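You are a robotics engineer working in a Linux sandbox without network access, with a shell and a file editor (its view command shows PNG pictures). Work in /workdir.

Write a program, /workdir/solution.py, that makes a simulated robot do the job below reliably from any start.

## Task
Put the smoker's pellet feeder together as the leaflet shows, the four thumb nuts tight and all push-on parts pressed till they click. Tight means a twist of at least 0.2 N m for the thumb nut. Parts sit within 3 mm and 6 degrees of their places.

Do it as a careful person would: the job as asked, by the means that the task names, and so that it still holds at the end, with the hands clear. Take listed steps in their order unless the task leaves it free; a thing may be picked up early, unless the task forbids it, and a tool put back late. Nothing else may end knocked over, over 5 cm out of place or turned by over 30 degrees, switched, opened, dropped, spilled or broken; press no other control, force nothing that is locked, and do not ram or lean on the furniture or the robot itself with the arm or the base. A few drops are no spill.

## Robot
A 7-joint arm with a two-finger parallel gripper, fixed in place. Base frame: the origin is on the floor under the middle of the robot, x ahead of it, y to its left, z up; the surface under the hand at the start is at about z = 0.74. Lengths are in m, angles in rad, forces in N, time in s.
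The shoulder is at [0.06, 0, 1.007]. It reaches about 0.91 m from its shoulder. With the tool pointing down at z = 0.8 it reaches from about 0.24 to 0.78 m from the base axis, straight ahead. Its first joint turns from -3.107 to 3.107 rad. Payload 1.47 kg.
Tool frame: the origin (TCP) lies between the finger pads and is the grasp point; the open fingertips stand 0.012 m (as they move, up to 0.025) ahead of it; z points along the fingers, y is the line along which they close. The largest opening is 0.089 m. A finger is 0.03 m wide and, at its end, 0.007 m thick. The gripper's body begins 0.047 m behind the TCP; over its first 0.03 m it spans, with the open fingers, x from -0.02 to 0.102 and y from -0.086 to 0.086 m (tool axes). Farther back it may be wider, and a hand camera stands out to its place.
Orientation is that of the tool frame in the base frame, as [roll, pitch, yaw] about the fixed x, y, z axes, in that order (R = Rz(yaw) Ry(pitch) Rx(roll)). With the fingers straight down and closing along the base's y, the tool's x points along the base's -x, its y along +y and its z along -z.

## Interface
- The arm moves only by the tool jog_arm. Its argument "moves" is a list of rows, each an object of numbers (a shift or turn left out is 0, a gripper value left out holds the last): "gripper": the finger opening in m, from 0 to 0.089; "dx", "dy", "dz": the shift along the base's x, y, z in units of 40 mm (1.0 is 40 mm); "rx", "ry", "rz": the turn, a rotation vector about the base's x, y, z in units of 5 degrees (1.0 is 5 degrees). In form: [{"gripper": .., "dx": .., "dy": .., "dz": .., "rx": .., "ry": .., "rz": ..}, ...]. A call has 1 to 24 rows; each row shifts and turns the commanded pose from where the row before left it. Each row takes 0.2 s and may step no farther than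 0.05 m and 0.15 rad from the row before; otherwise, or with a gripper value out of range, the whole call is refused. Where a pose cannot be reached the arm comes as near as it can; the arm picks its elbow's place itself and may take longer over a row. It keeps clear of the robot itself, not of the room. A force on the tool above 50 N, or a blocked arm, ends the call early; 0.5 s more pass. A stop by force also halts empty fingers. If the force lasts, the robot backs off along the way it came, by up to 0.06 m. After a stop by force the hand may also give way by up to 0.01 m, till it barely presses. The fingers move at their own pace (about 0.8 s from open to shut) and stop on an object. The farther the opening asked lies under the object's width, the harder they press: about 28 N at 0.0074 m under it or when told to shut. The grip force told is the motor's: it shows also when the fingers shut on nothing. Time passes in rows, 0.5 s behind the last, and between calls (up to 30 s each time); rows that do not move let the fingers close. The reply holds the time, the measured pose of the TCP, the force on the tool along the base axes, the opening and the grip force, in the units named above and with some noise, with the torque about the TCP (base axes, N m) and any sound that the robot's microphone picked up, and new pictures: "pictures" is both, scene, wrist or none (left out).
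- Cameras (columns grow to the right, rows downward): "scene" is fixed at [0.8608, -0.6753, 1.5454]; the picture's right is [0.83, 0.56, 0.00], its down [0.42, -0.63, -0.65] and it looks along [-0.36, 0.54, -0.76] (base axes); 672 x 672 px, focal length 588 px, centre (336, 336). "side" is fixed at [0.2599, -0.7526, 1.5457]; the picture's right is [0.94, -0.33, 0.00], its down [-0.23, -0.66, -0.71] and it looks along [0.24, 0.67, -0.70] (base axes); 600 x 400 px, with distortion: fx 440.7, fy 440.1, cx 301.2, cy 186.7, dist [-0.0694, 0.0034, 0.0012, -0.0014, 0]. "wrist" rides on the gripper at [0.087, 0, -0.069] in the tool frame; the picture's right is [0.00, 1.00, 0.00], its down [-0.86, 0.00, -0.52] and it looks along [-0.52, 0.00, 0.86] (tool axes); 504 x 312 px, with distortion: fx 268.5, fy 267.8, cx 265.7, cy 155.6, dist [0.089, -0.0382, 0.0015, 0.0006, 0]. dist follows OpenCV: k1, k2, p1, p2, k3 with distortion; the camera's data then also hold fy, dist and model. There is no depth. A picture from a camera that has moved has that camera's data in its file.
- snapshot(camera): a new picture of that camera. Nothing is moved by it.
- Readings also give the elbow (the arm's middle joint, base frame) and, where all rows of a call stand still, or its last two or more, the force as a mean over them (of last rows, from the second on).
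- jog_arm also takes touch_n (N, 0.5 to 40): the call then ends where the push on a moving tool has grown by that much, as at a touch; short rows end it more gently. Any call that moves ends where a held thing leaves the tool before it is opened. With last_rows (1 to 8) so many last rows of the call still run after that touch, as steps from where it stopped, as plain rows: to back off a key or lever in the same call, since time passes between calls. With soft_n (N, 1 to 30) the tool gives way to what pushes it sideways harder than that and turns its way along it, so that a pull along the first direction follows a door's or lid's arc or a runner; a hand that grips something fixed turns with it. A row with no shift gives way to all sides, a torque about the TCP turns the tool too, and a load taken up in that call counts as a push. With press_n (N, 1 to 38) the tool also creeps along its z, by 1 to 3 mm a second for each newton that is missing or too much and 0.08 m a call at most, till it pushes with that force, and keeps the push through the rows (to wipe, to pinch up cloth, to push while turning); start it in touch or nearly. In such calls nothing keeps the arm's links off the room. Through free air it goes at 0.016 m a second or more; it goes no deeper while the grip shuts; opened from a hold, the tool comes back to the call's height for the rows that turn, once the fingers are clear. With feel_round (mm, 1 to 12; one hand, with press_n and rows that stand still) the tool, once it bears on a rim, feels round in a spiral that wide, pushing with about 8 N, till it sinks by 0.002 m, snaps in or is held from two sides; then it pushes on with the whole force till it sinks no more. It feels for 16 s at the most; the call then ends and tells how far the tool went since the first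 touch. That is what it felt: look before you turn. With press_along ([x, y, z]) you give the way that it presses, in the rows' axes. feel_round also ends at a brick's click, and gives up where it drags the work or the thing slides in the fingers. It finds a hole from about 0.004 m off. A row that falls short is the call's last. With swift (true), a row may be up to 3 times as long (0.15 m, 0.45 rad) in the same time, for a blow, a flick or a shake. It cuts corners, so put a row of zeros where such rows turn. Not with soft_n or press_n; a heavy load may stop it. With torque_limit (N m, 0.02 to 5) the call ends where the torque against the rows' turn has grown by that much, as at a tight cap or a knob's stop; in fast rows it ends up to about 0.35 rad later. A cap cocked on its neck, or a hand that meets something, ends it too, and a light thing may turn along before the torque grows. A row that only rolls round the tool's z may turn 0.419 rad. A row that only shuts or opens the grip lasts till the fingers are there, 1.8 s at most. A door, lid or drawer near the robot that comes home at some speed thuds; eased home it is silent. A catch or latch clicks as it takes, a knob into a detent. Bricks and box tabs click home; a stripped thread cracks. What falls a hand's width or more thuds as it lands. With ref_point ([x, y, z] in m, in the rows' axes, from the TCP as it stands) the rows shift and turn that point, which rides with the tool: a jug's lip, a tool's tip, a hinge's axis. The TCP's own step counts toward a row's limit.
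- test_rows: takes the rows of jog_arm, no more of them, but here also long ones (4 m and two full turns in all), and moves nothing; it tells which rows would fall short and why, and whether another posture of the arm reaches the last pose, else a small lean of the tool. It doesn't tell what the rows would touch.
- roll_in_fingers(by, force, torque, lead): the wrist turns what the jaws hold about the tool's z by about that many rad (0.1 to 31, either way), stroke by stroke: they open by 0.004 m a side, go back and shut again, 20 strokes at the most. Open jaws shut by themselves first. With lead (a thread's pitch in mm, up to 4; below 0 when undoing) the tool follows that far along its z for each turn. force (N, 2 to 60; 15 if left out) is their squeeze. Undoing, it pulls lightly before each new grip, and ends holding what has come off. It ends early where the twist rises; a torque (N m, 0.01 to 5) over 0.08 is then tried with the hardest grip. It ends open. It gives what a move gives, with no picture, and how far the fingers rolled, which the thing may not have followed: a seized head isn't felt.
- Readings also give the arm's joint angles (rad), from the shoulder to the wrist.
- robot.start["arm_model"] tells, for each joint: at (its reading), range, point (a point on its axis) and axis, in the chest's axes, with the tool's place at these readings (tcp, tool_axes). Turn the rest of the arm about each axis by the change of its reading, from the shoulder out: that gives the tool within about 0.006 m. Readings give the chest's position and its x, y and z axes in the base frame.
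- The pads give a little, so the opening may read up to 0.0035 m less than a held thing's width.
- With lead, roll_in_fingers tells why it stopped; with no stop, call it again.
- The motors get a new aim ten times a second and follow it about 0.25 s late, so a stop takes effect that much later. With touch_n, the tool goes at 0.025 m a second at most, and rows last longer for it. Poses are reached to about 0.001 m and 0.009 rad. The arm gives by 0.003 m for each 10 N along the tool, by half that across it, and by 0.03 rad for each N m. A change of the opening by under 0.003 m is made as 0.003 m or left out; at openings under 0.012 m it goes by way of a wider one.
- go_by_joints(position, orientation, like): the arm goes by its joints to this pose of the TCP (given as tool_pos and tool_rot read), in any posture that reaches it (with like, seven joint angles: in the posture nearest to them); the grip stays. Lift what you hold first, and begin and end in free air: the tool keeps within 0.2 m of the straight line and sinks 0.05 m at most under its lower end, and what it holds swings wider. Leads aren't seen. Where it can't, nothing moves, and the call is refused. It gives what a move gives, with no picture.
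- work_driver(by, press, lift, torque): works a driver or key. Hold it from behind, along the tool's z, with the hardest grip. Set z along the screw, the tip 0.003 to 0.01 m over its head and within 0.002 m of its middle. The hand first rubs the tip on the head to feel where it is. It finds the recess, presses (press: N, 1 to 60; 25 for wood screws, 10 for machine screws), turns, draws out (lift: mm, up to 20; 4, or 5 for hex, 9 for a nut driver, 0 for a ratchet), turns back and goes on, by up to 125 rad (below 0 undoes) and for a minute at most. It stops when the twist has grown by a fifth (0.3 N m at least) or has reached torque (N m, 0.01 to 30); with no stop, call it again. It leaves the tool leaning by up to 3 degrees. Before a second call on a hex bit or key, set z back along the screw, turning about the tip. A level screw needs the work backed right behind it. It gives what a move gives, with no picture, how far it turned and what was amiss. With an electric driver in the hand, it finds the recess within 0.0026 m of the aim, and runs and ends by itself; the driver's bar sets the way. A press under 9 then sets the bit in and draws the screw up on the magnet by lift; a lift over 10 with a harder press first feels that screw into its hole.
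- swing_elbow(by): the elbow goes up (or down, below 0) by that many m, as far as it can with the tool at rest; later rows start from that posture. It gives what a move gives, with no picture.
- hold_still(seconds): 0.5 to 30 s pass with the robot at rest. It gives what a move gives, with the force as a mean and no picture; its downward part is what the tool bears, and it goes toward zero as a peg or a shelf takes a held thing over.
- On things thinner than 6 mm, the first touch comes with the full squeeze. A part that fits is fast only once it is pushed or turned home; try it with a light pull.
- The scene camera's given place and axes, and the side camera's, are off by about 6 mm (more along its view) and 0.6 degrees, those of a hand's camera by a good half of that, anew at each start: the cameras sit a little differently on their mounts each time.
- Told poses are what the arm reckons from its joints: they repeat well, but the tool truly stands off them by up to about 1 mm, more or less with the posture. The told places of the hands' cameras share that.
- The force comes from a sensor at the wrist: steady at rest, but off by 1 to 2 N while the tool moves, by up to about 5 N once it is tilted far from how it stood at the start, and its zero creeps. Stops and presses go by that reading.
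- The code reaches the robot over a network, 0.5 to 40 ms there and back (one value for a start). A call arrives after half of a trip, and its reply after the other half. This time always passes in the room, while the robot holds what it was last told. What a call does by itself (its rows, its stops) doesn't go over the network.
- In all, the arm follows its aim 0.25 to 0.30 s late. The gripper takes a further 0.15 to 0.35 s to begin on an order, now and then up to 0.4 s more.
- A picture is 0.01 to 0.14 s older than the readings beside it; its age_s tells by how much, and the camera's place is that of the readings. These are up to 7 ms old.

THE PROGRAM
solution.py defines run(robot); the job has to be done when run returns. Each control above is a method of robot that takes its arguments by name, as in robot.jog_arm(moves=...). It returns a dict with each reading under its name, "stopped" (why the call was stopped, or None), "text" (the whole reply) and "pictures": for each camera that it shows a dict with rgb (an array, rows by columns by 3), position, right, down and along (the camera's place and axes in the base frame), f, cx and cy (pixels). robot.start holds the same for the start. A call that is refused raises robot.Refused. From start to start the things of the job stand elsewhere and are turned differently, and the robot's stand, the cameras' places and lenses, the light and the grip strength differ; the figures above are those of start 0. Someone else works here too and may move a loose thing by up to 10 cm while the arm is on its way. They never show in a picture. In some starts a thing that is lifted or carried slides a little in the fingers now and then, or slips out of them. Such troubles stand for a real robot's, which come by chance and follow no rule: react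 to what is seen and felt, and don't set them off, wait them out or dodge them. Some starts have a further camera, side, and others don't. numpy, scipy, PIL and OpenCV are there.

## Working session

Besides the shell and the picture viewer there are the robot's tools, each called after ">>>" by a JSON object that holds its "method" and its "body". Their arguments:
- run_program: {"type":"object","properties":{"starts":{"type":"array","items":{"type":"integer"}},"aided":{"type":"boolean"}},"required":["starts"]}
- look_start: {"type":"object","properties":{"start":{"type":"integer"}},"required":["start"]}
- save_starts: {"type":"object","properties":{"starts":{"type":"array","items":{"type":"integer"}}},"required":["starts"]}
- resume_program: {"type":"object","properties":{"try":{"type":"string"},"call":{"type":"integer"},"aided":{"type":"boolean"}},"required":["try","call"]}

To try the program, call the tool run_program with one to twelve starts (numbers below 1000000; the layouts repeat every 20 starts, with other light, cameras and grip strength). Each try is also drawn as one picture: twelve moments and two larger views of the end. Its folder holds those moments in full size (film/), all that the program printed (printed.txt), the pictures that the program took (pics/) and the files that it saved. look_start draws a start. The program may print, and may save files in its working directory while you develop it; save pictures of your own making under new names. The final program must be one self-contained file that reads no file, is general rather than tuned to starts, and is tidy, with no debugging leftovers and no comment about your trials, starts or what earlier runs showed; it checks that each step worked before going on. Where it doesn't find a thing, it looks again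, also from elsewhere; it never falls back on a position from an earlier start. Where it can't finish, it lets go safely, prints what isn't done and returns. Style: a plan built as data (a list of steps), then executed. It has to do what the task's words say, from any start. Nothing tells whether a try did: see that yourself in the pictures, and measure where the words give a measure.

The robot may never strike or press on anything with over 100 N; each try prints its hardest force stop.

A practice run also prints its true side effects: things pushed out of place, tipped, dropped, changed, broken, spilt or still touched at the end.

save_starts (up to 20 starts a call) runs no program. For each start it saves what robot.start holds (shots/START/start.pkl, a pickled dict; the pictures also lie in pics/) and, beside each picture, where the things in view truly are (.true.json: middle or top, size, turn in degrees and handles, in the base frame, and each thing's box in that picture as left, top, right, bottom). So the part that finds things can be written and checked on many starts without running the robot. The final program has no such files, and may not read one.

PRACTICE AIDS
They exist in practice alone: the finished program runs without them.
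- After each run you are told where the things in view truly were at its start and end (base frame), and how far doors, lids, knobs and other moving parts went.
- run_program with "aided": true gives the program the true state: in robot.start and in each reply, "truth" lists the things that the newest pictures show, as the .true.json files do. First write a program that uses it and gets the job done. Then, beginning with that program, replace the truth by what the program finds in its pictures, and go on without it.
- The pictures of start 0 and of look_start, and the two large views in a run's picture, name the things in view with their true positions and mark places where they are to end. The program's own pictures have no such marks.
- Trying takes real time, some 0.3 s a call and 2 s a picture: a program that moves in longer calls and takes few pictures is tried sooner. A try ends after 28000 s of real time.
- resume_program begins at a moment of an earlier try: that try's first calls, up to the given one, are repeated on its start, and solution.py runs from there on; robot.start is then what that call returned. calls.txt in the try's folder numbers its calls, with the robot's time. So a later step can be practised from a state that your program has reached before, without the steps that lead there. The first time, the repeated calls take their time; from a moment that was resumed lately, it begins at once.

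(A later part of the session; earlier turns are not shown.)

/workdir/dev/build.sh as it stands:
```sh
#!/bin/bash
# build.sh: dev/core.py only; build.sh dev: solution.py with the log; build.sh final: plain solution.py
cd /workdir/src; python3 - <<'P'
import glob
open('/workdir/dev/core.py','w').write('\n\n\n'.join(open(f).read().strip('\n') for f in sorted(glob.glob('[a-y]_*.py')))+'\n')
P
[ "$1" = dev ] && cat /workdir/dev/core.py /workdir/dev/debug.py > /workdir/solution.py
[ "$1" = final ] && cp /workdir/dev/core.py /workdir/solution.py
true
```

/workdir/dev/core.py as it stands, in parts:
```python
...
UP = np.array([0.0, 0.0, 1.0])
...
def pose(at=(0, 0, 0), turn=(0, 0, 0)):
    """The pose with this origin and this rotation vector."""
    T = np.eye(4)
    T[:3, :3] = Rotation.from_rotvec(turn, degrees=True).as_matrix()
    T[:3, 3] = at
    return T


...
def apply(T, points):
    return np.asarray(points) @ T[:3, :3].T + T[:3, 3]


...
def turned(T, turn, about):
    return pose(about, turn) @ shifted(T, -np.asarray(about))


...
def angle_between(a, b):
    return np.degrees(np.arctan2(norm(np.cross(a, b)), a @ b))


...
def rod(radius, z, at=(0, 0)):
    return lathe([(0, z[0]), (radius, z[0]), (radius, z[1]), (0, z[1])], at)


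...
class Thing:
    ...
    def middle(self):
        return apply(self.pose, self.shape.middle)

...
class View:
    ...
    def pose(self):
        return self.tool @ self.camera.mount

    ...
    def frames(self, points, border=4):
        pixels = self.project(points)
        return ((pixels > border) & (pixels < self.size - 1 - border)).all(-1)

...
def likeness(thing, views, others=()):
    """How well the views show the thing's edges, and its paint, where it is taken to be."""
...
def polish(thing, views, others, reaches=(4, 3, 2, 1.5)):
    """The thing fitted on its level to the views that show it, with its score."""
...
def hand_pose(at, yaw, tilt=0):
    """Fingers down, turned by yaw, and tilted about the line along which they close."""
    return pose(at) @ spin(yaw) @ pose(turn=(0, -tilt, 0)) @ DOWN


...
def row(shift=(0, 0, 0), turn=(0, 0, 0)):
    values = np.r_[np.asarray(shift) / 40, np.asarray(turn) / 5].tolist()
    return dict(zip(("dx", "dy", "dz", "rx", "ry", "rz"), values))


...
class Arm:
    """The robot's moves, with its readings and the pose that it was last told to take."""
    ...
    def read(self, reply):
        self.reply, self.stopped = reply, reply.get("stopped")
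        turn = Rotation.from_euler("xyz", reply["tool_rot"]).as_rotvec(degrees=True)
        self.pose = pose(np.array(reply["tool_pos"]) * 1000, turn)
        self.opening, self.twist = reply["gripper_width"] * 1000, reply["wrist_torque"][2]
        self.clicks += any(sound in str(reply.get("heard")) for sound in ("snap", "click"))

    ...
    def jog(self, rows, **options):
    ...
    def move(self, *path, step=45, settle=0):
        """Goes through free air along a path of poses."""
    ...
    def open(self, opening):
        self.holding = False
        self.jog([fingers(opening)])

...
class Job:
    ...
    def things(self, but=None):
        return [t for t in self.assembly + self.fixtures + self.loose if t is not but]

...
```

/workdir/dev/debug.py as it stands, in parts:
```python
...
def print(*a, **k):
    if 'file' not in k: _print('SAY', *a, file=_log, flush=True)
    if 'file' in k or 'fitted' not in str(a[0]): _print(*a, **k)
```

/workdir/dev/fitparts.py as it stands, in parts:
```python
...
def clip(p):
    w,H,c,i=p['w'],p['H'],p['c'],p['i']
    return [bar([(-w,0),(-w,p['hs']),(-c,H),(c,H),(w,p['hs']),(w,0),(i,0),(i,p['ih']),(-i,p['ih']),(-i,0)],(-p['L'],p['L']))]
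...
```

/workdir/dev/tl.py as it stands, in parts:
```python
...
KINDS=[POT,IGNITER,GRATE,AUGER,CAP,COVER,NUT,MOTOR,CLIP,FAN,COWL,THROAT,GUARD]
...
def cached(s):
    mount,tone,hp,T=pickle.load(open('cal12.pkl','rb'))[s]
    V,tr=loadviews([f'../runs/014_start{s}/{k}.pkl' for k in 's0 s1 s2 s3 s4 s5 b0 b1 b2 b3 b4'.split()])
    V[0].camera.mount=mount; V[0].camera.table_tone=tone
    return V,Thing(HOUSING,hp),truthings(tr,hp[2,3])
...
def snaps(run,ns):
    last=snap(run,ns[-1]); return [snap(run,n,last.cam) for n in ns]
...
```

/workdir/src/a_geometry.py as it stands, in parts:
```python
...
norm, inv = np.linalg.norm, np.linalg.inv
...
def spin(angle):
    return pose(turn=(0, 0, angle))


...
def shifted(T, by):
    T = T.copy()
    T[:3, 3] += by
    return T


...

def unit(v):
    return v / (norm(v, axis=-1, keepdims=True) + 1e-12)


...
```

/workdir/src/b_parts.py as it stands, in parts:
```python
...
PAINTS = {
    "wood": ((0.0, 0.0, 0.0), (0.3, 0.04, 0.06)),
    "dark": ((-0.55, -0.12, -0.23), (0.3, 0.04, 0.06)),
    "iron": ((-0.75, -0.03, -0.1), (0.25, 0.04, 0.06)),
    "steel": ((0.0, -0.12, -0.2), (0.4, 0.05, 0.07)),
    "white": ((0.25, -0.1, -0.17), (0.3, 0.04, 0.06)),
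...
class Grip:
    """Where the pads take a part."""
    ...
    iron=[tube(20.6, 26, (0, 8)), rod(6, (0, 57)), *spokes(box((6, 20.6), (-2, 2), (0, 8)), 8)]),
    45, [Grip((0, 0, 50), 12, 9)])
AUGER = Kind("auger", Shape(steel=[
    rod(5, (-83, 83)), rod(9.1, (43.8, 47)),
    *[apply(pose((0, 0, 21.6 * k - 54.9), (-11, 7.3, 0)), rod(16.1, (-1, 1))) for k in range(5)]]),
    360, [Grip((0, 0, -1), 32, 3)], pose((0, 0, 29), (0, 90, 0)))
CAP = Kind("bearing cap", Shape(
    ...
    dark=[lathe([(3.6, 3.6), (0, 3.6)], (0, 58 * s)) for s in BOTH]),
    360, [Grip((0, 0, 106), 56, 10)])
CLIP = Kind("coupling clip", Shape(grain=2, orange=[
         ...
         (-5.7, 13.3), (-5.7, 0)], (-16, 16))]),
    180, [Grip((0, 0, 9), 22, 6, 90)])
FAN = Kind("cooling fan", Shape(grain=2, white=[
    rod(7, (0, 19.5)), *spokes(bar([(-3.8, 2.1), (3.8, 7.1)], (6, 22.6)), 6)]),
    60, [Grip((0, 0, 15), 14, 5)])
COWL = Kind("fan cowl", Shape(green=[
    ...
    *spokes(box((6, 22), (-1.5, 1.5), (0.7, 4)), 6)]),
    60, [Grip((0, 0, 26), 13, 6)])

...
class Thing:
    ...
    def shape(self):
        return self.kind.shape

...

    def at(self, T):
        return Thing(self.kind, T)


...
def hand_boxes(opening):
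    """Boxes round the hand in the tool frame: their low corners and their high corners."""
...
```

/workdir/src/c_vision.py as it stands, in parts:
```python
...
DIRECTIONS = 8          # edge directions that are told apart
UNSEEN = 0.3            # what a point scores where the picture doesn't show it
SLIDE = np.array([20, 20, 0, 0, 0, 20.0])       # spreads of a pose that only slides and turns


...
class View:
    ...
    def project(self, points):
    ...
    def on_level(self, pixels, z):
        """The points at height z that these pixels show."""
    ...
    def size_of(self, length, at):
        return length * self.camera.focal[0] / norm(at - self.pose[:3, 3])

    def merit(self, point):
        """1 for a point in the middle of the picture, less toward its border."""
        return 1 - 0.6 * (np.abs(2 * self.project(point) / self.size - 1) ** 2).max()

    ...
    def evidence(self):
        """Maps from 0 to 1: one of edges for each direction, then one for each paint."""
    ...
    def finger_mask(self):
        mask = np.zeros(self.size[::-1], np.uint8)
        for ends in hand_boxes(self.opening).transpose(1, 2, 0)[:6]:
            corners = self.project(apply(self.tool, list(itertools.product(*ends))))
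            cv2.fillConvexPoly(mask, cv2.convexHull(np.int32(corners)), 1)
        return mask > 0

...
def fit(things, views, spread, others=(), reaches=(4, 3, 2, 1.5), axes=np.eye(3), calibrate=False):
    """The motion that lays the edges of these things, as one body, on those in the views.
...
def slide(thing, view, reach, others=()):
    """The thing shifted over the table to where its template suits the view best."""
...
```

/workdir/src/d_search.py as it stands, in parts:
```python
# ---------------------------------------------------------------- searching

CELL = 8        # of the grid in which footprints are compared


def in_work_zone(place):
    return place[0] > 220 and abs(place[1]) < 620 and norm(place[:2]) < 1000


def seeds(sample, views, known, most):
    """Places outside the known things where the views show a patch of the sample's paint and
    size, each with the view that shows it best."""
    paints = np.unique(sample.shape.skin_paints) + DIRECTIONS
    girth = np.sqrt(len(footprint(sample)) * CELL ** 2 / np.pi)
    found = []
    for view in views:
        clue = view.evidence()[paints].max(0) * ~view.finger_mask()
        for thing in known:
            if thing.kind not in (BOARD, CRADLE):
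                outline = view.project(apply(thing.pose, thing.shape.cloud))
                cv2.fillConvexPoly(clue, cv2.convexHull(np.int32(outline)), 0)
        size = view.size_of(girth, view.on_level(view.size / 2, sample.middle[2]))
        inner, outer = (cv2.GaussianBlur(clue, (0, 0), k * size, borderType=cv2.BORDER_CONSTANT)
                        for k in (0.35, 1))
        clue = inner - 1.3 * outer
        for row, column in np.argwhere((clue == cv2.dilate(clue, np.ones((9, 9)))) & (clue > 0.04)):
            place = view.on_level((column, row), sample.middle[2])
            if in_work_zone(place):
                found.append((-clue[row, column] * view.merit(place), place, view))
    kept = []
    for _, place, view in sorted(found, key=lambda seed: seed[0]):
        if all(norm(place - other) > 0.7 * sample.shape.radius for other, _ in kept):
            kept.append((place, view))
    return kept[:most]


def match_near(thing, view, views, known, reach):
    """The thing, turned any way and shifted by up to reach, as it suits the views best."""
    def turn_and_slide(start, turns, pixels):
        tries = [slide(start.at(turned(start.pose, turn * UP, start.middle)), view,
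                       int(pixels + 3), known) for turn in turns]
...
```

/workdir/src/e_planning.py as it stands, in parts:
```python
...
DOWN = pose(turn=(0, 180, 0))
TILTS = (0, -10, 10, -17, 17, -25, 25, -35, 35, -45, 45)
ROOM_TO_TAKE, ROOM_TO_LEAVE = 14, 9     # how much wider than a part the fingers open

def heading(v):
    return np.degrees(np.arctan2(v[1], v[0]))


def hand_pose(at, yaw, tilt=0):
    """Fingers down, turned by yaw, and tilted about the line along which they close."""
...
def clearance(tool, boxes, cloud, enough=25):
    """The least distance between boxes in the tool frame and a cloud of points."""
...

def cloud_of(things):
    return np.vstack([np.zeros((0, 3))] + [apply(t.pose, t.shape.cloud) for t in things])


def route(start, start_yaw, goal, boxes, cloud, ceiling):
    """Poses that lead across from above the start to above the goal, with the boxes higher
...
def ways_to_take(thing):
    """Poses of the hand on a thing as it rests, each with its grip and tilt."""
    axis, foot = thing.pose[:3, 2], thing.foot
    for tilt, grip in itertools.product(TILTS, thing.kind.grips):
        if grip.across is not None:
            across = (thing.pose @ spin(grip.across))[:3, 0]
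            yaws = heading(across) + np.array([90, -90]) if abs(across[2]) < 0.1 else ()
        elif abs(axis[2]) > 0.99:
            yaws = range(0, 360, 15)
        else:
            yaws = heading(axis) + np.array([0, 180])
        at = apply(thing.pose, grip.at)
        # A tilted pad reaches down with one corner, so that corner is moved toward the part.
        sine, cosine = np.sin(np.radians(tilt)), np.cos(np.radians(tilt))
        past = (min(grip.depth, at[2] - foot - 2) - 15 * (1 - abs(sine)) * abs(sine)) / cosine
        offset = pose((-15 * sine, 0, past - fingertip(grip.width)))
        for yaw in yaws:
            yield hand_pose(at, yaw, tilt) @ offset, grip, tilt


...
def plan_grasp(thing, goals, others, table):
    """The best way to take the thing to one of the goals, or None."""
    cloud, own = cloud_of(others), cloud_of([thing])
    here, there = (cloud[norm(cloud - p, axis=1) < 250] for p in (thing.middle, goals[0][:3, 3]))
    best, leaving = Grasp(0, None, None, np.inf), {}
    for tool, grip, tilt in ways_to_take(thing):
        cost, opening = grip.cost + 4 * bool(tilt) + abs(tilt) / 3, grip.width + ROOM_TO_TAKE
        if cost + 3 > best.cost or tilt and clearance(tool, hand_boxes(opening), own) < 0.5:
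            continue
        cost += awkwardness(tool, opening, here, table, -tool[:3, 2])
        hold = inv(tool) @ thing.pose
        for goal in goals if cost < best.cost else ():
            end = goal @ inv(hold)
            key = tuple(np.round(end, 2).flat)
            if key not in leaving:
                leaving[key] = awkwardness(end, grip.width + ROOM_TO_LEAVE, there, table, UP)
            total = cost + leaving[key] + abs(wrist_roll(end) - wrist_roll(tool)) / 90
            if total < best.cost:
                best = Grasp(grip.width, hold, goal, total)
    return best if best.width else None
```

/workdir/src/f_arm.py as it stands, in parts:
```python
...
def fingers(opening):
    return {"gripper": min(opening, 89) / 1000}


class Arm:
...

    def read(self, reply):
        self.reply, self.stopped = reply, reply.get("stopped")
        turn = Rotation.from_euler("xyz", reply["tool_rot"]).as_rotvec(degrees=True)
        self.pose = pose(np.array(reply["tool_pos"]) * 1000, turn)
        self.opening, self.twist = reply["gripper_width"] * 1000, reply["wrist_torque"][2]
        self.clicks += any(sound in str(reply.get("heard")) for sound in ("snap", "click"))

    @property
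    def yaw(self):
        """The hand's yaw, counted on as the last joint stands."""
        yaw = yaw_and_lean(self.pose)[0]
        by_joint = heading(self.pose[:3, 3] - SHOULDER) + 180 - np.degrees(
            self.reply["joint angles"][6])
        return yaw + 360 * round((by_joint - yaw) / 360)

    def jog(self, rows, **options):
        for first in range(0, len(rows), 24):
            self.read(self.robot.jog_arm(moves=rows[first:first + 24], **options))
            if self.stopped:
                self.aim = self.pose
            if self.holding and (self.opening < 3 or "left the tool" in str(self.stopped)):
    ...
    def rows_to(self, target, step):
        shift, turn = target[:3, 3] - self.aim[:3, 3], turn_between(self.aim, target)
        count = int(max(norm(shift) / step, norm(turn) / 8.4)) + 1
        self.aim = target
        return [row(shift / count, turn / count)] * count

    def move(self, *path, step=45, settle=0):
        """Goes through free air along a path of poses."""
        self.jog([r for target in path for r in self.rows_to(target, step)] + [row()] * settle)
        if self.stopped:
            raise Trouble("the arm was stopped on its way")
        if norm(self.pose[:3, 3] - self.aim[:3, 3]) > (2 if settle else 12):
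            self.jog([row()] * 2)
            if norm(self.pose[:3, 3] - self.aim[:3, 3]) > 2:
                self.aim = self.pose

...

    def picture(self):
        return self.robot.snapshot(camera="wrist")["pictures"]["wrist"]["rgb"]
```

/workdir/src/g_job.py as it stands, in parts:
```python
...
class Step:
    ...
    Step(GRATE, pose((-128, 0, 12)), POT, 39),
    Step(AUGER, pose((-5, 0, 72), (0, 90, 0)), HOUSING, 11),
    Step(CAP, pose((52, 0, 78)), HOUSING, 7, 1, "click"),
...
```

View /tmp/a.png

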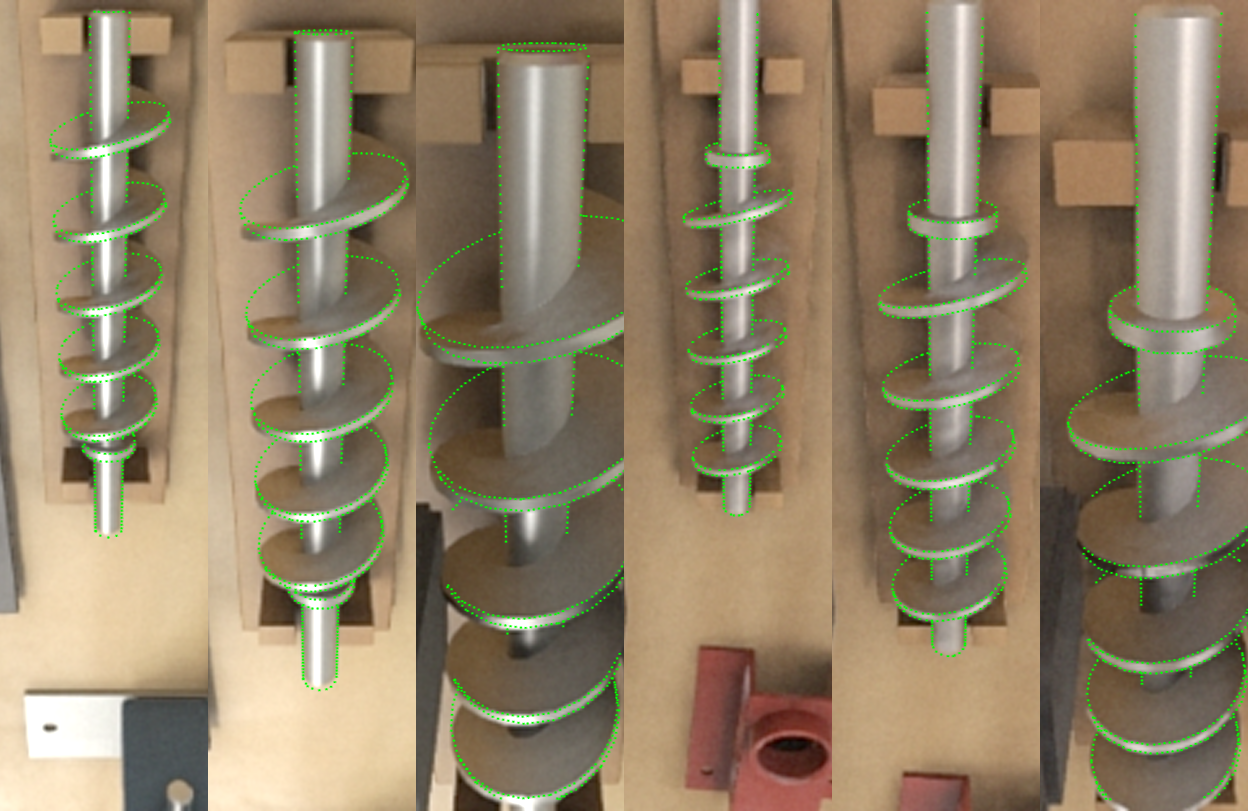

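```bash
cd /workdir; python3 - <<'E'
p='/workdir/src/b_parts.py'; s=open(p).read()
s=s.replace('''    rod(5, (-83, 83)), rod(9.1, (43.8, 47)),
    *[apply(pose((0, 0, 21.6 * k - 54.9), (-11, 7.3, 0)), rod(16.1, (-1, 1))) for k in range(5)]]),
    360, [Grip((0, 0, -1), 32, 3)]''','''    rod(5, (-83, 83)), rod(9.1, (43.1, 46.3)),
    *[apply(pose((0, 0, 21.6 * k - 56.6), (-12.5, 7.3, 0)), rod(16.1, (-1, 1))) for k in range(5)]]),
    360, [Grip((0, 0, -2.5), 32, 3)]''')
open(p,'w').write(s)
p='/workdir/src/g_job.py'; s=open(p).read()
s=s.replace("Step(AUGER, pose((-5, 0, 72)","Step(AUGER, pose((-5.7, 0, 72)")
open(p,'w').write(s)
E
dev/build.sh; cat > /tmp/v.py <<'E'
from tl import *
def both(t,V,known):
    a=polish(t,V,known); best=None
    for d in (-3,0,3):
        b=polish(t.at(turned(t.pose,180*UP,t.pose[:3,3])@pose((0,0,d))),V,known)
        if best is None or b.score>best.score: best=b
    W=[v for v in V if v.frames(apply(a.pose,a.shape.skin[:100])).mean()>.1]
    return '%.2f/%.2f %s %s'%(a.score,best.score,likeness(a,W,known),likeness(best,W,known))
for k in range(12):
    V,h,T=cached(k); t=[t for t in T if t.kind is AUGER][0]
    print(k,both(t,V[:6],[h]))
for k in range(4):
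    S=snaps(f'015_start{k}',list(range(1,11))+[16]); V=[s.view for s in S[:10]]
    t=[t for t in cached(k)[2] if t.kind is AUGER][0]; print('new',k,both(t,V,S[-1].assembly))
for run,ns in (('016_start3',(36,37,38,39,40)),('016_start2',(35,36,37))):
    S=snaps(run,ns); t=[t for t in S[-1].loose if t.kind is AUGER][0]; t.pose=t.pose@pose((0,0,1.7))
    for s in S: print(run,both(t,[s.view],s.assembly))
E
dev/r /tmp/v.py
```

```text
0 0.69/0.61 [0.67 0.72] [0.55 0.67]
1 0.68/0.65 [0.65 0.7 ] [0.59 0.71]
2 0.67/0.63 [0.64 0.69] [0.57 0.69]
3 0.64/0.60 [0.61 0.67] [0.55 0.65]
4 0.66/0.59 [0.62 0.7 ] [0.52 0.66]
5 0.67/0.59 [0.65 0.7 ] [0.54 0.65]
6 0.64/0.60 [0.6  0.68] [0.53 0.67]
7 0.68/0.61 [0.7  0.67] [0.59 0.63]
8 0.64/0.57 [0.58 0.72] [0.5  0.66]
9 0.68/0.60 [0.68 0.67] [0.58 0.62]
10 0.67/0.62 [0.66 0.68] [0.6  0.64]
11 0.65/0.59 [0.58 0.72] [0.52 0.67]
new 0 0.68/0.60 [0.65 0.71] [0.54 0.66]
new 1 0.64/0.61 [0.62 0.66] [0.54 0.68]
new 2 0.60/0.56 [0.59 0.62] [0.51 0.61]
new 3 0.62/0.59 [0.61 0.63] [0.54 0.65]
016_start3 0.63/0.62 [0.66 0.6 ] [0.61 0.63]
016_start3 0.65/0.53 [0.62 0.67] [0.47 0.6 ]
016_start3 0.62/0.61 [0.65 0.59] [0.59 0.62]
016_start3 0.61/0.59 [0.66 0.56] [0.6  0.57]
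016_start3 0.57/0.59 [0.66 0.48] [0.62 0.56]
016_start2 0.68/0.56 [0.67 0.7 ] [0.51 0.61]
016_start2 0.66/0.54 [0.65 0.66] [0.49 0.6 ]
016_start2 0.64/0.53 [0.7  0.59] [0.52 0.53]
```

```bash
cd /workdir; cp solution.py /tmp/sol_016.py; cat dev/core.py > solution.py; cat >> solution.py <<'E'
def run(robot):
    arm=Arm(robot); K="joints allow a turn about the tool's z of"
    def say(s): print(s, arm.pose[:3,3].round(1), round(arm.yaw,1), np.degrees(arm.reply['joint angles']).round(), np.degrees(arm.reply[K]).round(), arm.reply['elbow'], arm.stopped)
    def go(p,y):
        y0=arm.yaw; p0=arm.aim[:3,3]; n=int(abs(y-y0)/7.5)+6
        arm.move(*[hand_pose(p0+(np.array(p)-p0)*k/n,y0+(y-y0)*k/n) for k in range(1,n+1)],settle=2)
    go((440,-400,935),135); say('board')
    go((513,-128,935),6); say('over')
    r=robot.test_rows(moves=[row(turn=(0,0,-5))]*8); print({k:v for k,v in r.items() if k not in arm.reply or k=='text'})
    for k in range(7):
        arm.jog([row(turn=(0,0,-5)),row(),row()]); say('turn')
    arm.aim=arm.pose
    go((513,-128,935),25); say('back')
    arm.jog([row(turn=(0,0,-23))]*2+[row()]*2); say('fast')
    arm.aim=arm.pose
    go((513,-128,935),10); say('back')
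    for by in (0.03,-0.03,-0.03):
        arm.read(robot.swing_elbow(by=by)); say('elbow')
E
```

```text
(no output)
```

>>> {"method": "run_program", "body": {"starts": [2], "aided": true}}

```text
start 2: the program crashed; ended at 33 s after 17 calls; force stops 0; side effects: none; picture: runs/017_start2/film.png
truly, at the start (base frame, m): fire pot middle [0.492, 0.224, 0.761], turned -81.0 degrees; burn grate middle [0.459, 0.333, 0.769], turned -66.0 degrees; auger middle [0.738, -0.001, 0.769], turned -88.0 degrees; trough cover middle [0.704, 0.253, 0.759], turned -93.0 degrees; feed throat middle [0.679, 0.434, 0.766], turned -102.0 degrees; finger guard middle [0.602, 0.291, 0.757], turned -85.0 degrees; gear motor middle [0.697, -0.253, 0.803], turned -88.0 degrees; igniter middle [0.513, -0.411, 0.779], turned -118.0 degrees; bearing cap middle [0.688, -0.126, 0.749], turned -91.0 degrees; coupling clip middle [0.404, -0.14, 0.75], turned -106.0 degrees; cooling fan middle [0.508, -0.218, 0.75], turned -75.0 degrees; fan cowl middle [0.843, -0.315, 0.756], turned -92.0 degrees; thumb nut middle [0.417, -0.325, 0.771], turned -118.0 degrees; thumb nut middle [0.388, -0.378, 0.771], turned -118.0 degrees; thumb nut middle [0.47, -0.354, 0.771], turned -118.0 degrees; thumb nut middle [0.441, -0.407, 0.771], turned -118.0 degrees
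truly, at the end (base frame, m): fire pot middle [0.492, 0.224, 0.761], turned -81.0 degrees; burn grate middle [0.459, 0.333, 0.769], turned -66.0 degrees; auger middle [0.738, -0.001, 0.769], turned -88.0 degrees; trough cover middle [0.704, 0.253, 0.759], turned -93.0 degrees; feed throat middle [0.679, 0.434, 0.766], turned -102.0 degrees; finger guard middle [0.602, 0.291, 0.757], turned -85.0 degrees; gear motor middle [0.697, -0.253, 0.803], turned -88.0 degrees; igniter middle [0.513, -0.411, 0.779], turned -118.0 degrees; bearing cap middle [0.688, -0.126, 0.749], turned -91.0 degrees; coupling clip middle [0.404, -0.14, 0.75], turned -106.0 degrees; cooling fan middle [0.508, -0.218, 0.75], turned -75.0 degrees; fan cowl middle [0.843, -0.315, 0.756], turned -92.0 degrees; thumb nut middle [0.417, -0.325, 0.771], turned -118.0 degrees; thumb nut middle [0.388, -0.378, 0.771], turned -118.0 degrees; thumb nut middle [0.47, -0.354, 0.771], turned -118.0 degrees; thumb nut middle [0.441, -0.407, 0.771], turned -118.0 degrees
board [ 439.2 -397.8  933.9] 135.1 [  1.  28. -57. 100.  25.  67. -18.] [ 210. -170.] [0.222, -0.04, 1.254] None
over [ 512.4 -128.6  934.1] 6.0 [ 63.  42. -94. 117.  44.  73. 126.] [  60. -330.] [0.1941, 0.148, 1.2281] None
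{'text': 'every row is in reach', 'every row is in reach': ''}
turn [ 513.  -128.9  933.9] 0.8 [ 63.  43. -94. 116.  45.  74. 130.] [  50. -330.] [0.1961, 0.1511, 1.224] None
turn [ 513.  -128.8  933.9] -4.1 [ 63.  44. -95. 116.  46.  75. 135.] [  50. -340.] [0.1982, 0.153, 1.2209] None
turn [ 512.9 -128.7  933.8] -9.1 [ 63.  45. -95. 116.  47.  75. 139.] [  40. -340.] [0.2, 0.1559, 1.2178] None
turn [ 512.9 -128.6  933.7] -14.0 [ 62.  46. -96. 116.  47.  76. 144.] [  40. -350.] [0.2019, 0.159, 1.2151] None
turn [ 512.2 -129.   934.4] -19.0 [ 62.  47. -96. 116.  48.  77. 148.] [  30. -350.] [0.204, 0.1609, 1.2119] None
turn [ 512.1 -128.9  934.4] -23.9 [ 62.  48. -96. 116.  49.  78. 152.] [  30. -360.] [0.2059, 0.164, 1.209] None
turn [ 513.4 -129.2  934.4] -29.2 [ 62.  49. -96. 116.  50.  78. 157.] [  20. -360.] [0.2089, 0.166, 1.2051] None
back [ 512.4 -127.4  933.9] 25.0 [ 64.  38. -93. 118.  41.  70. 109.] [  80. -310.] [0.185, 0.1369, 1.2401] None
fast [ 512.5 -127.9  934.8] -21.0 [ 63.  48. -97. 116.  49.  77. 149.] [  30. -350.] [0.2039, 0.1649, 1.2079] None
back [ 513.  -127.3  933.6] 9.9 [ 64.  41. -94. 117.  43.  72. 122.] [  60. -320.] [0.1913, 0.146, 1.23] None
Traceback (most recent call last):
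  File "solution.py", line 1283, in run
    arm.read(robot.swing_elbow(by=by)); say('elbow')
                                        ~~~^^^^^^^^^
  File "solution.py", line 1268, in say
    def say(s): print(s, arm.pose[:3,3].round(1), round(arm.yaw,1), np.degrees(arm.reply['joint angles']).round(), np.degrees(arm.reply[K]).round(), arm.reply['elbow'], arm.stopped)
                                                                                                                              ~~~~~~~~~^^^
KeyError: "joints allow a turn about the tool's z of"
```

```bash
cd /workdir; cat dev/core.py > solution.py; cat >> solution.py <<'E'
def run(robot):
    arm=Arm(robot); K="joints allow a turn about the tool's z of"
    def say(s): print(s, arm.pose[:3,3].round(1), round(arm.yaw,1), round(angle_between(arm.pose[:3,2],-UP),1), np.degrees(arm.reply['joint angles']).round(), np.degrees(arm.reply.get(K,[0])).round(), arm.reply['elbow'], arm.stopped, arm.reply['t'])
    def go(p,y):
        y0=arm.yaw; p0=arm.aim[:3,3]; n=int(abs(y-y0)/7.5)+6
        arm.move(*[hand_pose(p0+(np.array(p)-p0)*k/n,y0+(y-y0)*k/n) for k in range(1,n+1)],settle=2)
    go((513,-128,900),30); say('over')
    for by in (0.15,-0.01,-0.02):
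        arm.read(robot.swing_elbow(by=by)); say('elbow')
    arm.read(robot.swing_elbow(by=0.15)); say('elbow')
    r=robot.test_rows(moves=[row(turn=(0,0,-5))]*16); print({k:v for k,v in r.items() if k not in arm.reply or k=='text'})
    for k in range(6):
        arm.jog([row(turn=(0,0,-12)),row(),row()]); say('turn')
    arm.aim=arm.pose
    go((513,-128,900),25); say('back')
    for k in range(3):
        arm.jog([row(turn=(0,0,-18))]*3+[row()]*2); say('fast')
        arm.jog([row(turn=(0,0,18))]*3+[row()]*2); say('back')
E
```

```text
(no output)
```

>>> {"method": "run_program", "body": {"starts": [2], "aided": true}}

```text
start 2: the program ran to its end; ended at 38 s after 22 calls; force stops 0; side effects: none; picture: runs/018_start2/film.png
truly, at the start (base frame, m): fire pot middle [0.492, 0.224, 0.761], turned -81.0 degrees; burn grate middle [0.459, 0.333, 0.769], turned -66.0 degrees; auger middle [0.738, -0.001, 0.769], turned -88.0 degrees; trough cover middle [0.704, 0.253, 0.759], turned -93.0 degrees; feed throat middle [0.679, 0.434, 0.766], turned -102.0 degrees; finger guard middle [0.602, 0.291, 0.757], turned -85.0 degrees; gear motor middle [0.697, -0.253, 0.803], turned -88.0 degrees; igniter middle [0.513, -0.411, 0.779], turned -118.0 degrees; bearing cap middle [0.688, -0.126, 0.749], turned -91.0 degrees; coupling clip middle [0.404, -0.14, 0.75], turned -106.0 degrees; cooling fan middle [0.508, -0.218, 0.75], turned -75.0 degrees; fan cowl middle [0.843, -0.315, 0.756], turned -92.0 degrees; thumb nut middle [0.417, -0.325, 0.771], turned -118.0 degrees; thumb nut middle [0.388, -0.378, 0.771], turned -118.0 degrees; thumb nut middle [0.47, -0.354, 0.771], turned -118.0 degrees; thumb nut middle [0.441, -0.407,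 0.771], turned -118.0 degrees
truly, at the end (base frame, m): fire pot middle [0.492, 0.224, 0.761], turned -81.0 degrees; burn grate middle [0.459, 0.333, 0.769], turned -66.0 degrees; auger middle [0.738, -0.001, 0.769], turned -88.0 degrees; trough cover middle [0.704, 0.253, 0.759], turned -93.0 degrees; feed throat middle [0.679, 0.434, 0.766], turned -102.0 degrees; finger guard middle [0.602, 0.291, 0.757], turned -85.0 degrees; gear motor middle [0.697, -0.253, 0.803], turned -88.0 degrees; igniter middle [0.513, -0.411, 0.779], turned -118.0 degrees; bearing cap middle [0.688, -0.126, 0.749], turned -91.0 degrees; coupling clip middle [0.404, -0.14, 0.75], turned -106.0 degrees; cooling fan middle [0.508, -0.218, 0.75], turned -75.0 degrees; fan cowl middle [0.843, -0.315, 0.756], turned -92.0 degrees; thumb nut middle [0.417, -0.325, 0.771], turned -118.0 degrees; thumb nut middle [0.388, -0.378, 0.771], turned -118.0 degrees; thumb nut middle [0.47, -0.354, 0.771], turned -118.0 degrees; thumb nut middle [0.441, -0.407, 0.771], turned -118.0 degrees
over [ 512.5 -125.7  898.1] 30.3 0.0 [ 12.   5. -28. 123.   3.  52. 132.] [  40. -300.] [0.137, -0.0092, 1.2939] None 13.0
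elbow [ 512.5 -125.7  898.1] 30.3 0.0 [ 12.   5. -28. 123.   3.  52. 132.] [0.] [0.137, -0.0092, 1.2939] None 13.8
elbow [ 512.6 -125.8  898.1] 30.4 0.1 [ 49.  12. -67. 123.  14.  53. 124.] [0.] [0.148, 0.028, 1.29] None 15.2
elbow [ 512.4 -126.   898. ] 30.3 0.0 [ 60.  23. -81. 122.  27.  57. 114.] [0.] [0.1658, 0.079, 1.274] None 16.3
elbow [ 512.4 -125.9  897.6] 30.4 0.0 [ 51.  12. -69. 123.  14.  53. 123.] [0.] [0.15, 0.0322, 1.289] None 17.4
{'text': 'every row is in reach', 'every row is in reach': ''}
turn [ 512.4 -125.8  897.6] 18.1 0.1 [ 52.  14. -71. 123.  16.  54. 134.] [  70. -320.] [0.151, 0.0369, 1.288] None 18.6
turn [ 512.4 -125.8  897.7] 6.1 0.2 [ 54.  15. -73. 123.  18.  54. 145.] [  60. -330.] [0.153, 0.0441, 1.286] None 19.7
turn [ 512.4 -125.3  897.4] -5.7 0.1 [ 56.  17. -75. 123.  20.  54. 155.] [  40. -340.] [0.1559, 0.052, 1.284] None 20.9
turn [ 512.8 -126.4  897.8] -17.8 0.1 [ 57.  19. -77. 122.  23.  55. 165.] [  30. -350.] [0.16, 0.0611, 1.2811] None 22.1
turn [ 512.5 -125.9  897.7] -29.6 0.0 [ 61.  26. -82. 122.  30.  58. 172.] [  20. -360.] [0.1711, 0.091, 1.2681] None 23.3
turn [ 513.1 -125.4  898. ] -41.8 0.1 [ 62.  38. -88. 120.  43.  65. 175.] [  10. -360.] [0.192, 0.1361, 1.237] None 24.4
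back [ 513.  -128.4  898.9] 25.0 0.2 [ 59.  25. -81. 122.  29.  58. 118.] [  80. -310.] [0.1711, 0.0859, 1.2698] None 28.2
fast [ 512.4 -128.   899.3] -29.0 0.1 [ 62.  37. -88. 120.  42.  65. 163.] [  20. -360.] [0.1911, 0.1319, 1.2391] None 29.8
back [ 512.5 -128.   899.2] 25.0 0.2 [ 60.  25. -82. 122.  30.  58. 117.] [  80. -310.] [0.171, 0.0869, 1.2689] None 31.4
fast [ 512.4 -128.5  899.4] -29.1 0.1 [ 62.  37. -88. 120.  42.  65. 163.] [  20. -360.] [0.191, 0.1328, 1.2392] None 33.0
back [ 512.6 -128.3  899.5] 25.1 0.2 [ 60.  25. -82. 122.  30.  58. 117.] [  80. -310.] [0.171, 0.0871, 1.269] None 34.5
fast [ 512.5 -128.1  899.6] -29.1 0.1 [ 62.  38. -88. 120.  42.  65. 163.] [  20. -360.] [0.1919, 0.134, 1.2381] None 36.1
back [ 512.6 -128.4  899.4] 24.9 0.1 [ 60.  26. -82. 121.  30.  59. 117.] [  80. -310.] [0.1721, 0.0889, 1.2679] None 37.7
```

```bash
cd /workdir; python3 - <<'E'
p='/workdir/src/a_geometry.py'; s=open(p).read()
s=s.replace('''def unit(v):''','''def heading(v):
    return np.degrees(np.arctan2(v[1], v[0]))


def unit(v):''')
s+='''
    def rests(self, about_z):
        """The poses in which it can lie on a level; about_z: one of those that differ only
        in a turn about its z."""
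        planes = ConvexHull(self.points - self.middle).equations
        feet = planes[:, :3] * -planes[:, 3:]
        steady = planes[(feet @ planes[:, :3].T + planes[:, 3] < 0.05).all(1)]
        rests = []
        for plane in sorted(steady, key=lambda plane: -plane[3]):
            T = pose(turn=Rotation.align_vectors([-UP], [plane[:3]])[0].as_rotvec(degrees=True))
            if all(abs(lean_of(T) - lean_of(other)) > 20 or
                   not about_z and angle_between(T[2, :3], other[2, :3]) > 35 for other in rests):
                rests.append(shifted(T, -apply(T, self.points)[:, 2].min() * UP))
        return rests
'''
s=s.replace('''def heading(v):''','''def lean_of(T):
    return angle_between(T[:3, 2], UP)


def heading(v):''')
open(p,'w').write(s)
p='/workdir/src/e_planning.py'; s=open(p).read()
s=s.replace('''def heading(v):
    return np.degrees(np.arctan2(v[1], v[0]))


''','')
open(p,'w').write(s)
E
dev/build.sh; cat > /tmp/v.py <<'E'
from tl import *
for k in KINDS:
    R=k.shape.rests(k.period<=60)
    print(k.name,k.shape.middle.round(1),[(round(lean_of(T)),round(heading(T[2,:3])),round(apply(T,k.shape.middle)[2],1)) for T in R])
E
dev/r /tmp/v.py | sed 's/np.float64//g'
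```

```text
fire pot [ 0.   0.  16.7] [(0, 0, (16.7)), (180, 180, (25.3)), (90, -113, (29.8))]
igniter [ 0.1 -0.3 31. ] [(90, 90, (7.4)), (180, 180, (22.5)), (0, 0, (31.0))]
burn grate [-1.   0.1 10.1] [(0, 0, (10.1)), (112, 0, (22.2)), (180, 180, (46.9))]
auger [-0.2  0.1 -4.7] [(90, 54, (15.6)), (90, 19, (15.7)), (90, -108, (15.7)), (90, -73, (15.7)), (90, -36, (15.8)), (90, 89, (15.8)), (90, -161, (15.9)), (90, 125, (16.1)), (90, 162, (16.1)), (0, 0, (78.3)), (180, 180, (87.7))]
bearing cap [0.1 0.2 9.1] [(90, 180, (8.9)), (180, 180, (9.0)), (0, 0, (9.1)), (90, 0, (9.1)), (90, -90, (19.8)), (90, 90, (20.2))]
trough cover [ 3.2 -0.1 14.4] [(0, 0, (14.4)), (171, 0, (21.4)), (90, 180, (54.8)), (90, 0, (61.2))]
thumb nut [ 0.2 -0.2 23.6] [(78, 135, (11.5)), (180, 180, (13.7)), (0, 0, (23.6))]
gear motor [-1.4  0.9 38.9] [(88, 180, (27.4)), (70, 0, (35.5)), (0, 0, (38.9)), (107, -34, (45.2)), (107, 34, (46.2)), (112, -90, (50.8)), (112, 90, (52.6)), (180, 180, (86.6))]
coupling clip [ 0.   0.1 10.1] [(180, 180, (9.9)), (0, 0, (10.1)), (90, -90, (10.9)), (118, -90, (11.0)), (90, 90, (11.1)), (118, 90, (11.1)), (90, 180, (16.0)), (90, 0, (16.0))]
cooling fan [-0.  -0.2  6.6] [(0, 0, (6.6)), (180, 180, (12.9)), (136, 100, (14.0))]
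fan cowl [-0.2 -0.2 17.7] [(180, 180, (14.3)), (0, 0, (17.7)), (90, 45, (27.6))]
feed throat [ 0.2  0.7 29.2] [(180, 180, (22.8)), (71, -101, (24.4)), (0, 0, (29.2))]
finger guard [-0.2  0.4  6.8] [(0, 0, (6.8)), (124, -60, (19.5)), (180, 180, (26.2))]
```

```bash
cd /workdir; python3 - <<'E'
p='/workdir/src/a_geometry.py'; s=open(p).read()
a=s.index('    def rests')
s=s[:a]+'''    def rests(self, period):
        """The poses in which it is likely to come to rest on a level, one of each sort."""
        planes = ConvexHull(self.points - self.middle).equations
        feet = planes[:, :3] * -planes[:, 3:]
        planes = planes[(feet @ planes[:, :3].T + planes[:, 3] < 0.05).all(1)]
        rests, downs = [], []
        for *down, depth in planes[np.argsort(-planes[:, 3])]:
            if depth > planes[:, 3].max() - 16 and all(other @ down < 0.92 for other in downs):
                T = pose(turn=Rotation.align_vectors([-UP], [down])[0].as_rotvec(degrees=True))
                rests.append(shifted(T, -apply(T, self.points)[:, 2].min() * UP))
                downs += [apply(spin(turn), down) for turn in range(0, 360, period or 15)]
        return rests
'''
open(p,'w').write(s)

p='/workdir/src/b_parts.py'; s=open(p).read()
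s=s.replace('''    45, [Grip((0, 0, 50), 12, 9)])''','''    45, [Grip((0, 0, 50), 12, 9), Grip((0, 0, 35), 12, 9, cost=10)])''')
s=s.replace('''    360, [Grip((0, 0, 106), 56, 10)])''','''    360, [Grip((0, 0, 106), 56, 10), Grip((0, 0, 62), 42, 10, 90, cost=30)])''')
s=s.replace('''    180, [Grip((0, 0, 9), 22, 6, 90)])''','''    180, [Grip((0, 0, 9), 22, 6, 90), Grip((0, 0, 10), 32, 6, 0, cost=20)])''')
s=s.replace('''    60, [Grip((0, 0, 15), 14, 5)])''','''    60, [Grip((0, 0, 15), 14, 5), *[Grip((0, 0, 4.6), 45, 4, a, cost=30) for a in (0, 60, 120)]])''')
s=s.replace('''    60, [Grip((0, 0, 26), 13, 6)])''','''    60, [Grip((0, 0, 26), 13, 6), Grip((0, 0, 2.4), 51, 4, cost=30)])''')
s=s.replace('''    def at(self, T):''','''    @property
    def plumb(self):
        """Whether it has the side up that it has when laid out."""
        return angle_between(self.pose[2, :3], self.kind.stand[2, :3]) < 4

    def at(self, T):''')
open(p,'w').write(s)

p='/workdir/src/c_vision.py'; s=open(p).read()
s=s.replace('''SLIDE = np.array([20, 20, 0, 0, 0, 20.0])       # spreads of a pose that only slides and turns
''','''# How far a pose may be off along and about x, y and z:
SLIDE = np.array([20, 20, 0, 0, 0, 20.0])       # of a thing that stands on a known level
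FREE = np.array([20, 20, 4, 5, 5, 20.0])        # of one that has fallen
''')
open(p,'w').write(s)

open('/workdir/src/d_search.py','w').write('''# ---------------------------------------------------------------- searching

CELL = 8        # of the grid in which footprints are compared
GREYS = {list(PAINTS).index(paint) for paint in ("dark", "iron", "steel", "white", "blue")}


def in_work_zone(place):
    return place[0] > 220 and abs(place[1]) < 620 and norm(place[:2]) < 1000


def footprint(thing):
    return set(map(tuple, np.round(apply(thing.pose, thing.shape.cloud)[:, :2] / CELL)))


def overlap(a, b):
    """Whether two things would take up the same place on the table."""
    cells = footprint(a), footprint(b)
    return len(cells[0] & cells[1]) > 0.3 * min(map(len, cells))


def cloud_of(things):
    return np.vstack([np.zeros((0, 3))] + [apply(t.pose, t.shape.cloud) for t in things])


def seeds(sample, views, known, most):
    """Places where the views show a patch of the sample's paint and size that no known thing
    accounts for, each with the view that shows it best."""
    paints = set(sample.shape.skin_paints)
    akin = paints | GREYS if paints & GREYS else paints
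    girth = np.sqrt(len(footprint(sample)) * CELL ** 2 / np.pi)
    found = []
    for view in views:
        clue = view.evidence()[np.array(list(paints)) + DIRECTIONS].max(0) * ~view.finger_mask()
        for thing in known:
            if akin & set(thing.shape.skin_paints):
                outline = view.project(cloud_of([thing]))
                cv2.fillConvexPoly(clue, cv2.convexHull(np.int32(outline)), 0)
        size = view.size_of(girth, view.on_level(view.size / 2, sample.middle[2]))
        inner, outer = (cv2.GaussianBlur(clue, (0, 0), k * size, borderType=cv2.BORDER_CONSTANT)
                        for k in (0.35, 1))
        clue = inner - 1.3 * outer
        for row, column in np.argwhere((clue == cv2.dilate(clue, np.ones((9, 9)))) & (clue > 0.04)):
            place = view.on_level((column, row), sample.middle[2])
            if in_work_zone(place):
                found.append((-clue[row, column] * view.merit(place), place, view))
    kept = []
    for _, place, view in sorted(found, key=lambda seed: seed[0]):
        if all(norm(place - other) > 0.7 * sample.shape.radius for other, _ in kept):
            kept.append((place, view))
    return kept[:most]


def match_near(thing, view, views, known, reach, spread=SLIDE):
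    """The thing, turned any way and shifted by up to reach, as it suits the views best."""
    def turn_and_slide(start, turns, pixels):
        tries = [slide(start.at(turned(start.pose, turn * UP, start.middle)), view,
                       int(pixels + 3), known) for turn in turns]
        return max(tries, key=lambda t: t.score)

    period = thing.kind.period if abs(thing.pose[2, 2]) > 0.998 else 360
    step, pixels = np.clip(900 / thing.shape.radius, 10, 15), view.size_of(reach, thing.middle)
    rough = [turn_and_slide(thing, np.arange(0, max(period, 1), step), pixels)]
    if period == 360:
        rough.append(turn_and_slide(rough[0], [180], pixels / 2))
    found = []
    for thing in rough:
        for finer in (2, 4):
            thing = turn_and_slide(thing, (0, -step / finer, step / finer), pixels / finer ** 2)
        found.append(polish(thing, views, known, spread))
    return best_of(found)


def polish(thing, views, others, spread=SLIDE, reaches=(4, 3, 2, 1.5)):
    """The thing fitted to the views that show it, with its score."""
    skin = apply(thing.pose, thing.shape.skin[:100])
    views = [view for view in views if view.frames(skin).mean() > 0.1]
    thing = thing.at(fit([thing], views, spread, others, reaches) @ thing.pose)
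    edges, paint = likeness(thing, views, others)
    thing.score = edges ** 0.65 * paint ** 0.35
    return thing


def best_of(things):
    return max(things, key=lambda thing: thing.score, default=None)


def hunt(sample, views, known, most):
    """Where things that stand like the sample seem to be, the likeliest first."""
    found = []
    for place, view in seeds(sample, views, known, most):
        thing = sample.at(shifted(sample.pose, place - sample.middle))
        for _ in range(3):      # a template holds only near the place that it was drawn for
            place = thing.middle
            thing = match_near(thing, view, views, known, 0.6 * sample.shape.radius)
            if norm(thing.middle - place) < 30:
                break
        if in_work_zone(thing.pose[:3, 3]):
            found.append(thing)
    kept = []
    for thing in sorted(found, key=lambda t: -t.score):
        if not any(overlap(thing, other) for other in kept):
            kept.append(thing)
    return kept


def hunt_fallen(kind, views, known, table):
    """Where a part seems to be that may lie on any side, on the table or on other things."""
    cloud, found = cloud_of(known), []
    rests = [Thing(kind, shifted(T, table * UP)) for T in kind.shape.rests(kind.period)]
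    for place, view in seeds(rests[0], views, known, 3):
        pixel = view.project(place)
        for rest in rests:
            for rise in range(140, -1, -2):
                place = view.on_level(pixel, rest.middle[2] + rise)
                if (cloud[norm(cloud[:, :2] - place[:2], axis=1) < 4, 2] > table + rise - 1).any():
                    break
            guess = rest.at(shifted(rest.pose, place - rest.middle))
            found.append(match_near(guess, view, views, known, 0.6 * kind.shape.radius, FREE))
    return found


def nearest_alike(thing, near):
    """Of the poses in which the thing looks the same, the one turned least from this one."""
    period = thing.kind.period or 0.25
    twist = heading((inv(thing.pose) @ near)[:3, 0])
    return thing.pose @ spin(period * round(twist / period))
''')

p='/workdir/src/e_planning.py'; s=open(p).read()
s=s.replace('''def cloud_of(things):
    return np.vstack([np.zeros((0, 3))] + [apply(t.pose, t.shape.cloud) for t in things])


''','')
s=s.replace("TILTS = (0, -10, 10, -17, 17, -25, 25, -35, 35, -45, 45)","TILTS = (0, -10, 10, -17, 17, -25, 25, -35, 35, -45, 45, -55, 55)")
s=s.replace("if abs(across[2]) < 0.1 else ()","if abs(across[2]) < 0.3 else ()")
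s=s.replace('''        if cost + 3 > best.cost or tilt and clearance(tool, hand_boxes(opening), own) < 0.5:
            continue
''','''        if cost + 3 > best.cost or clearance(tool, hand_boxes(opening), own) < 0.5:
            continue
''')
s+='''

def free_spot(thing, others, table):
    """A place on the table, near the thing and easy to reach, with room all round."""
    cloud = cloud_of(others)[::5, :2]

    def drawback(spot):
        room = norm(cloud - spot[:2], axis=1).min() - thing.shape.radius
        return norm(spot - thing.middle) + 20 * max(0, 110 - room)

    return min((apply(spin(angle), (far, 0, table)) for far in range(400, 661, 20)
                for angle in range(-48, 49, 3)), key=drawback)
'''
open(p,'w').write(s)

p='/workdir/src/f_arm.py'; s=open(p).read()
s=s.replace('''    def move(self, *path, step=45, settle=0):
        """Goes through free air along a path of poses."""
        self.jog([r for target in path for r in self.rows_to(target, step)] + [row()] * settle)
''','''    def move(self, *path, step=45, settle=0, opening=None):
        """Goes through free air along a path of poses; past the first, the fingers take up
        the opening."""
        rows = self.rows_to(path[0], step)
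        rest = [r for target in path[1:] for r in self.rows_to(target, step)] + [row()] * settle
        self.jog(rows + [{**r, **fingers(opening)} if opening else r for r in rest])
''')
s=s.replace('''    def picture(self):''','''    def can_turn(self, by):
        return "every row is in reach" in self.robot.test_rows(moves=[row(turn=by * UP)])["text"]

    def picture(self):''')
open(p,'w').write(s)
E
```

```text
(no output)
```

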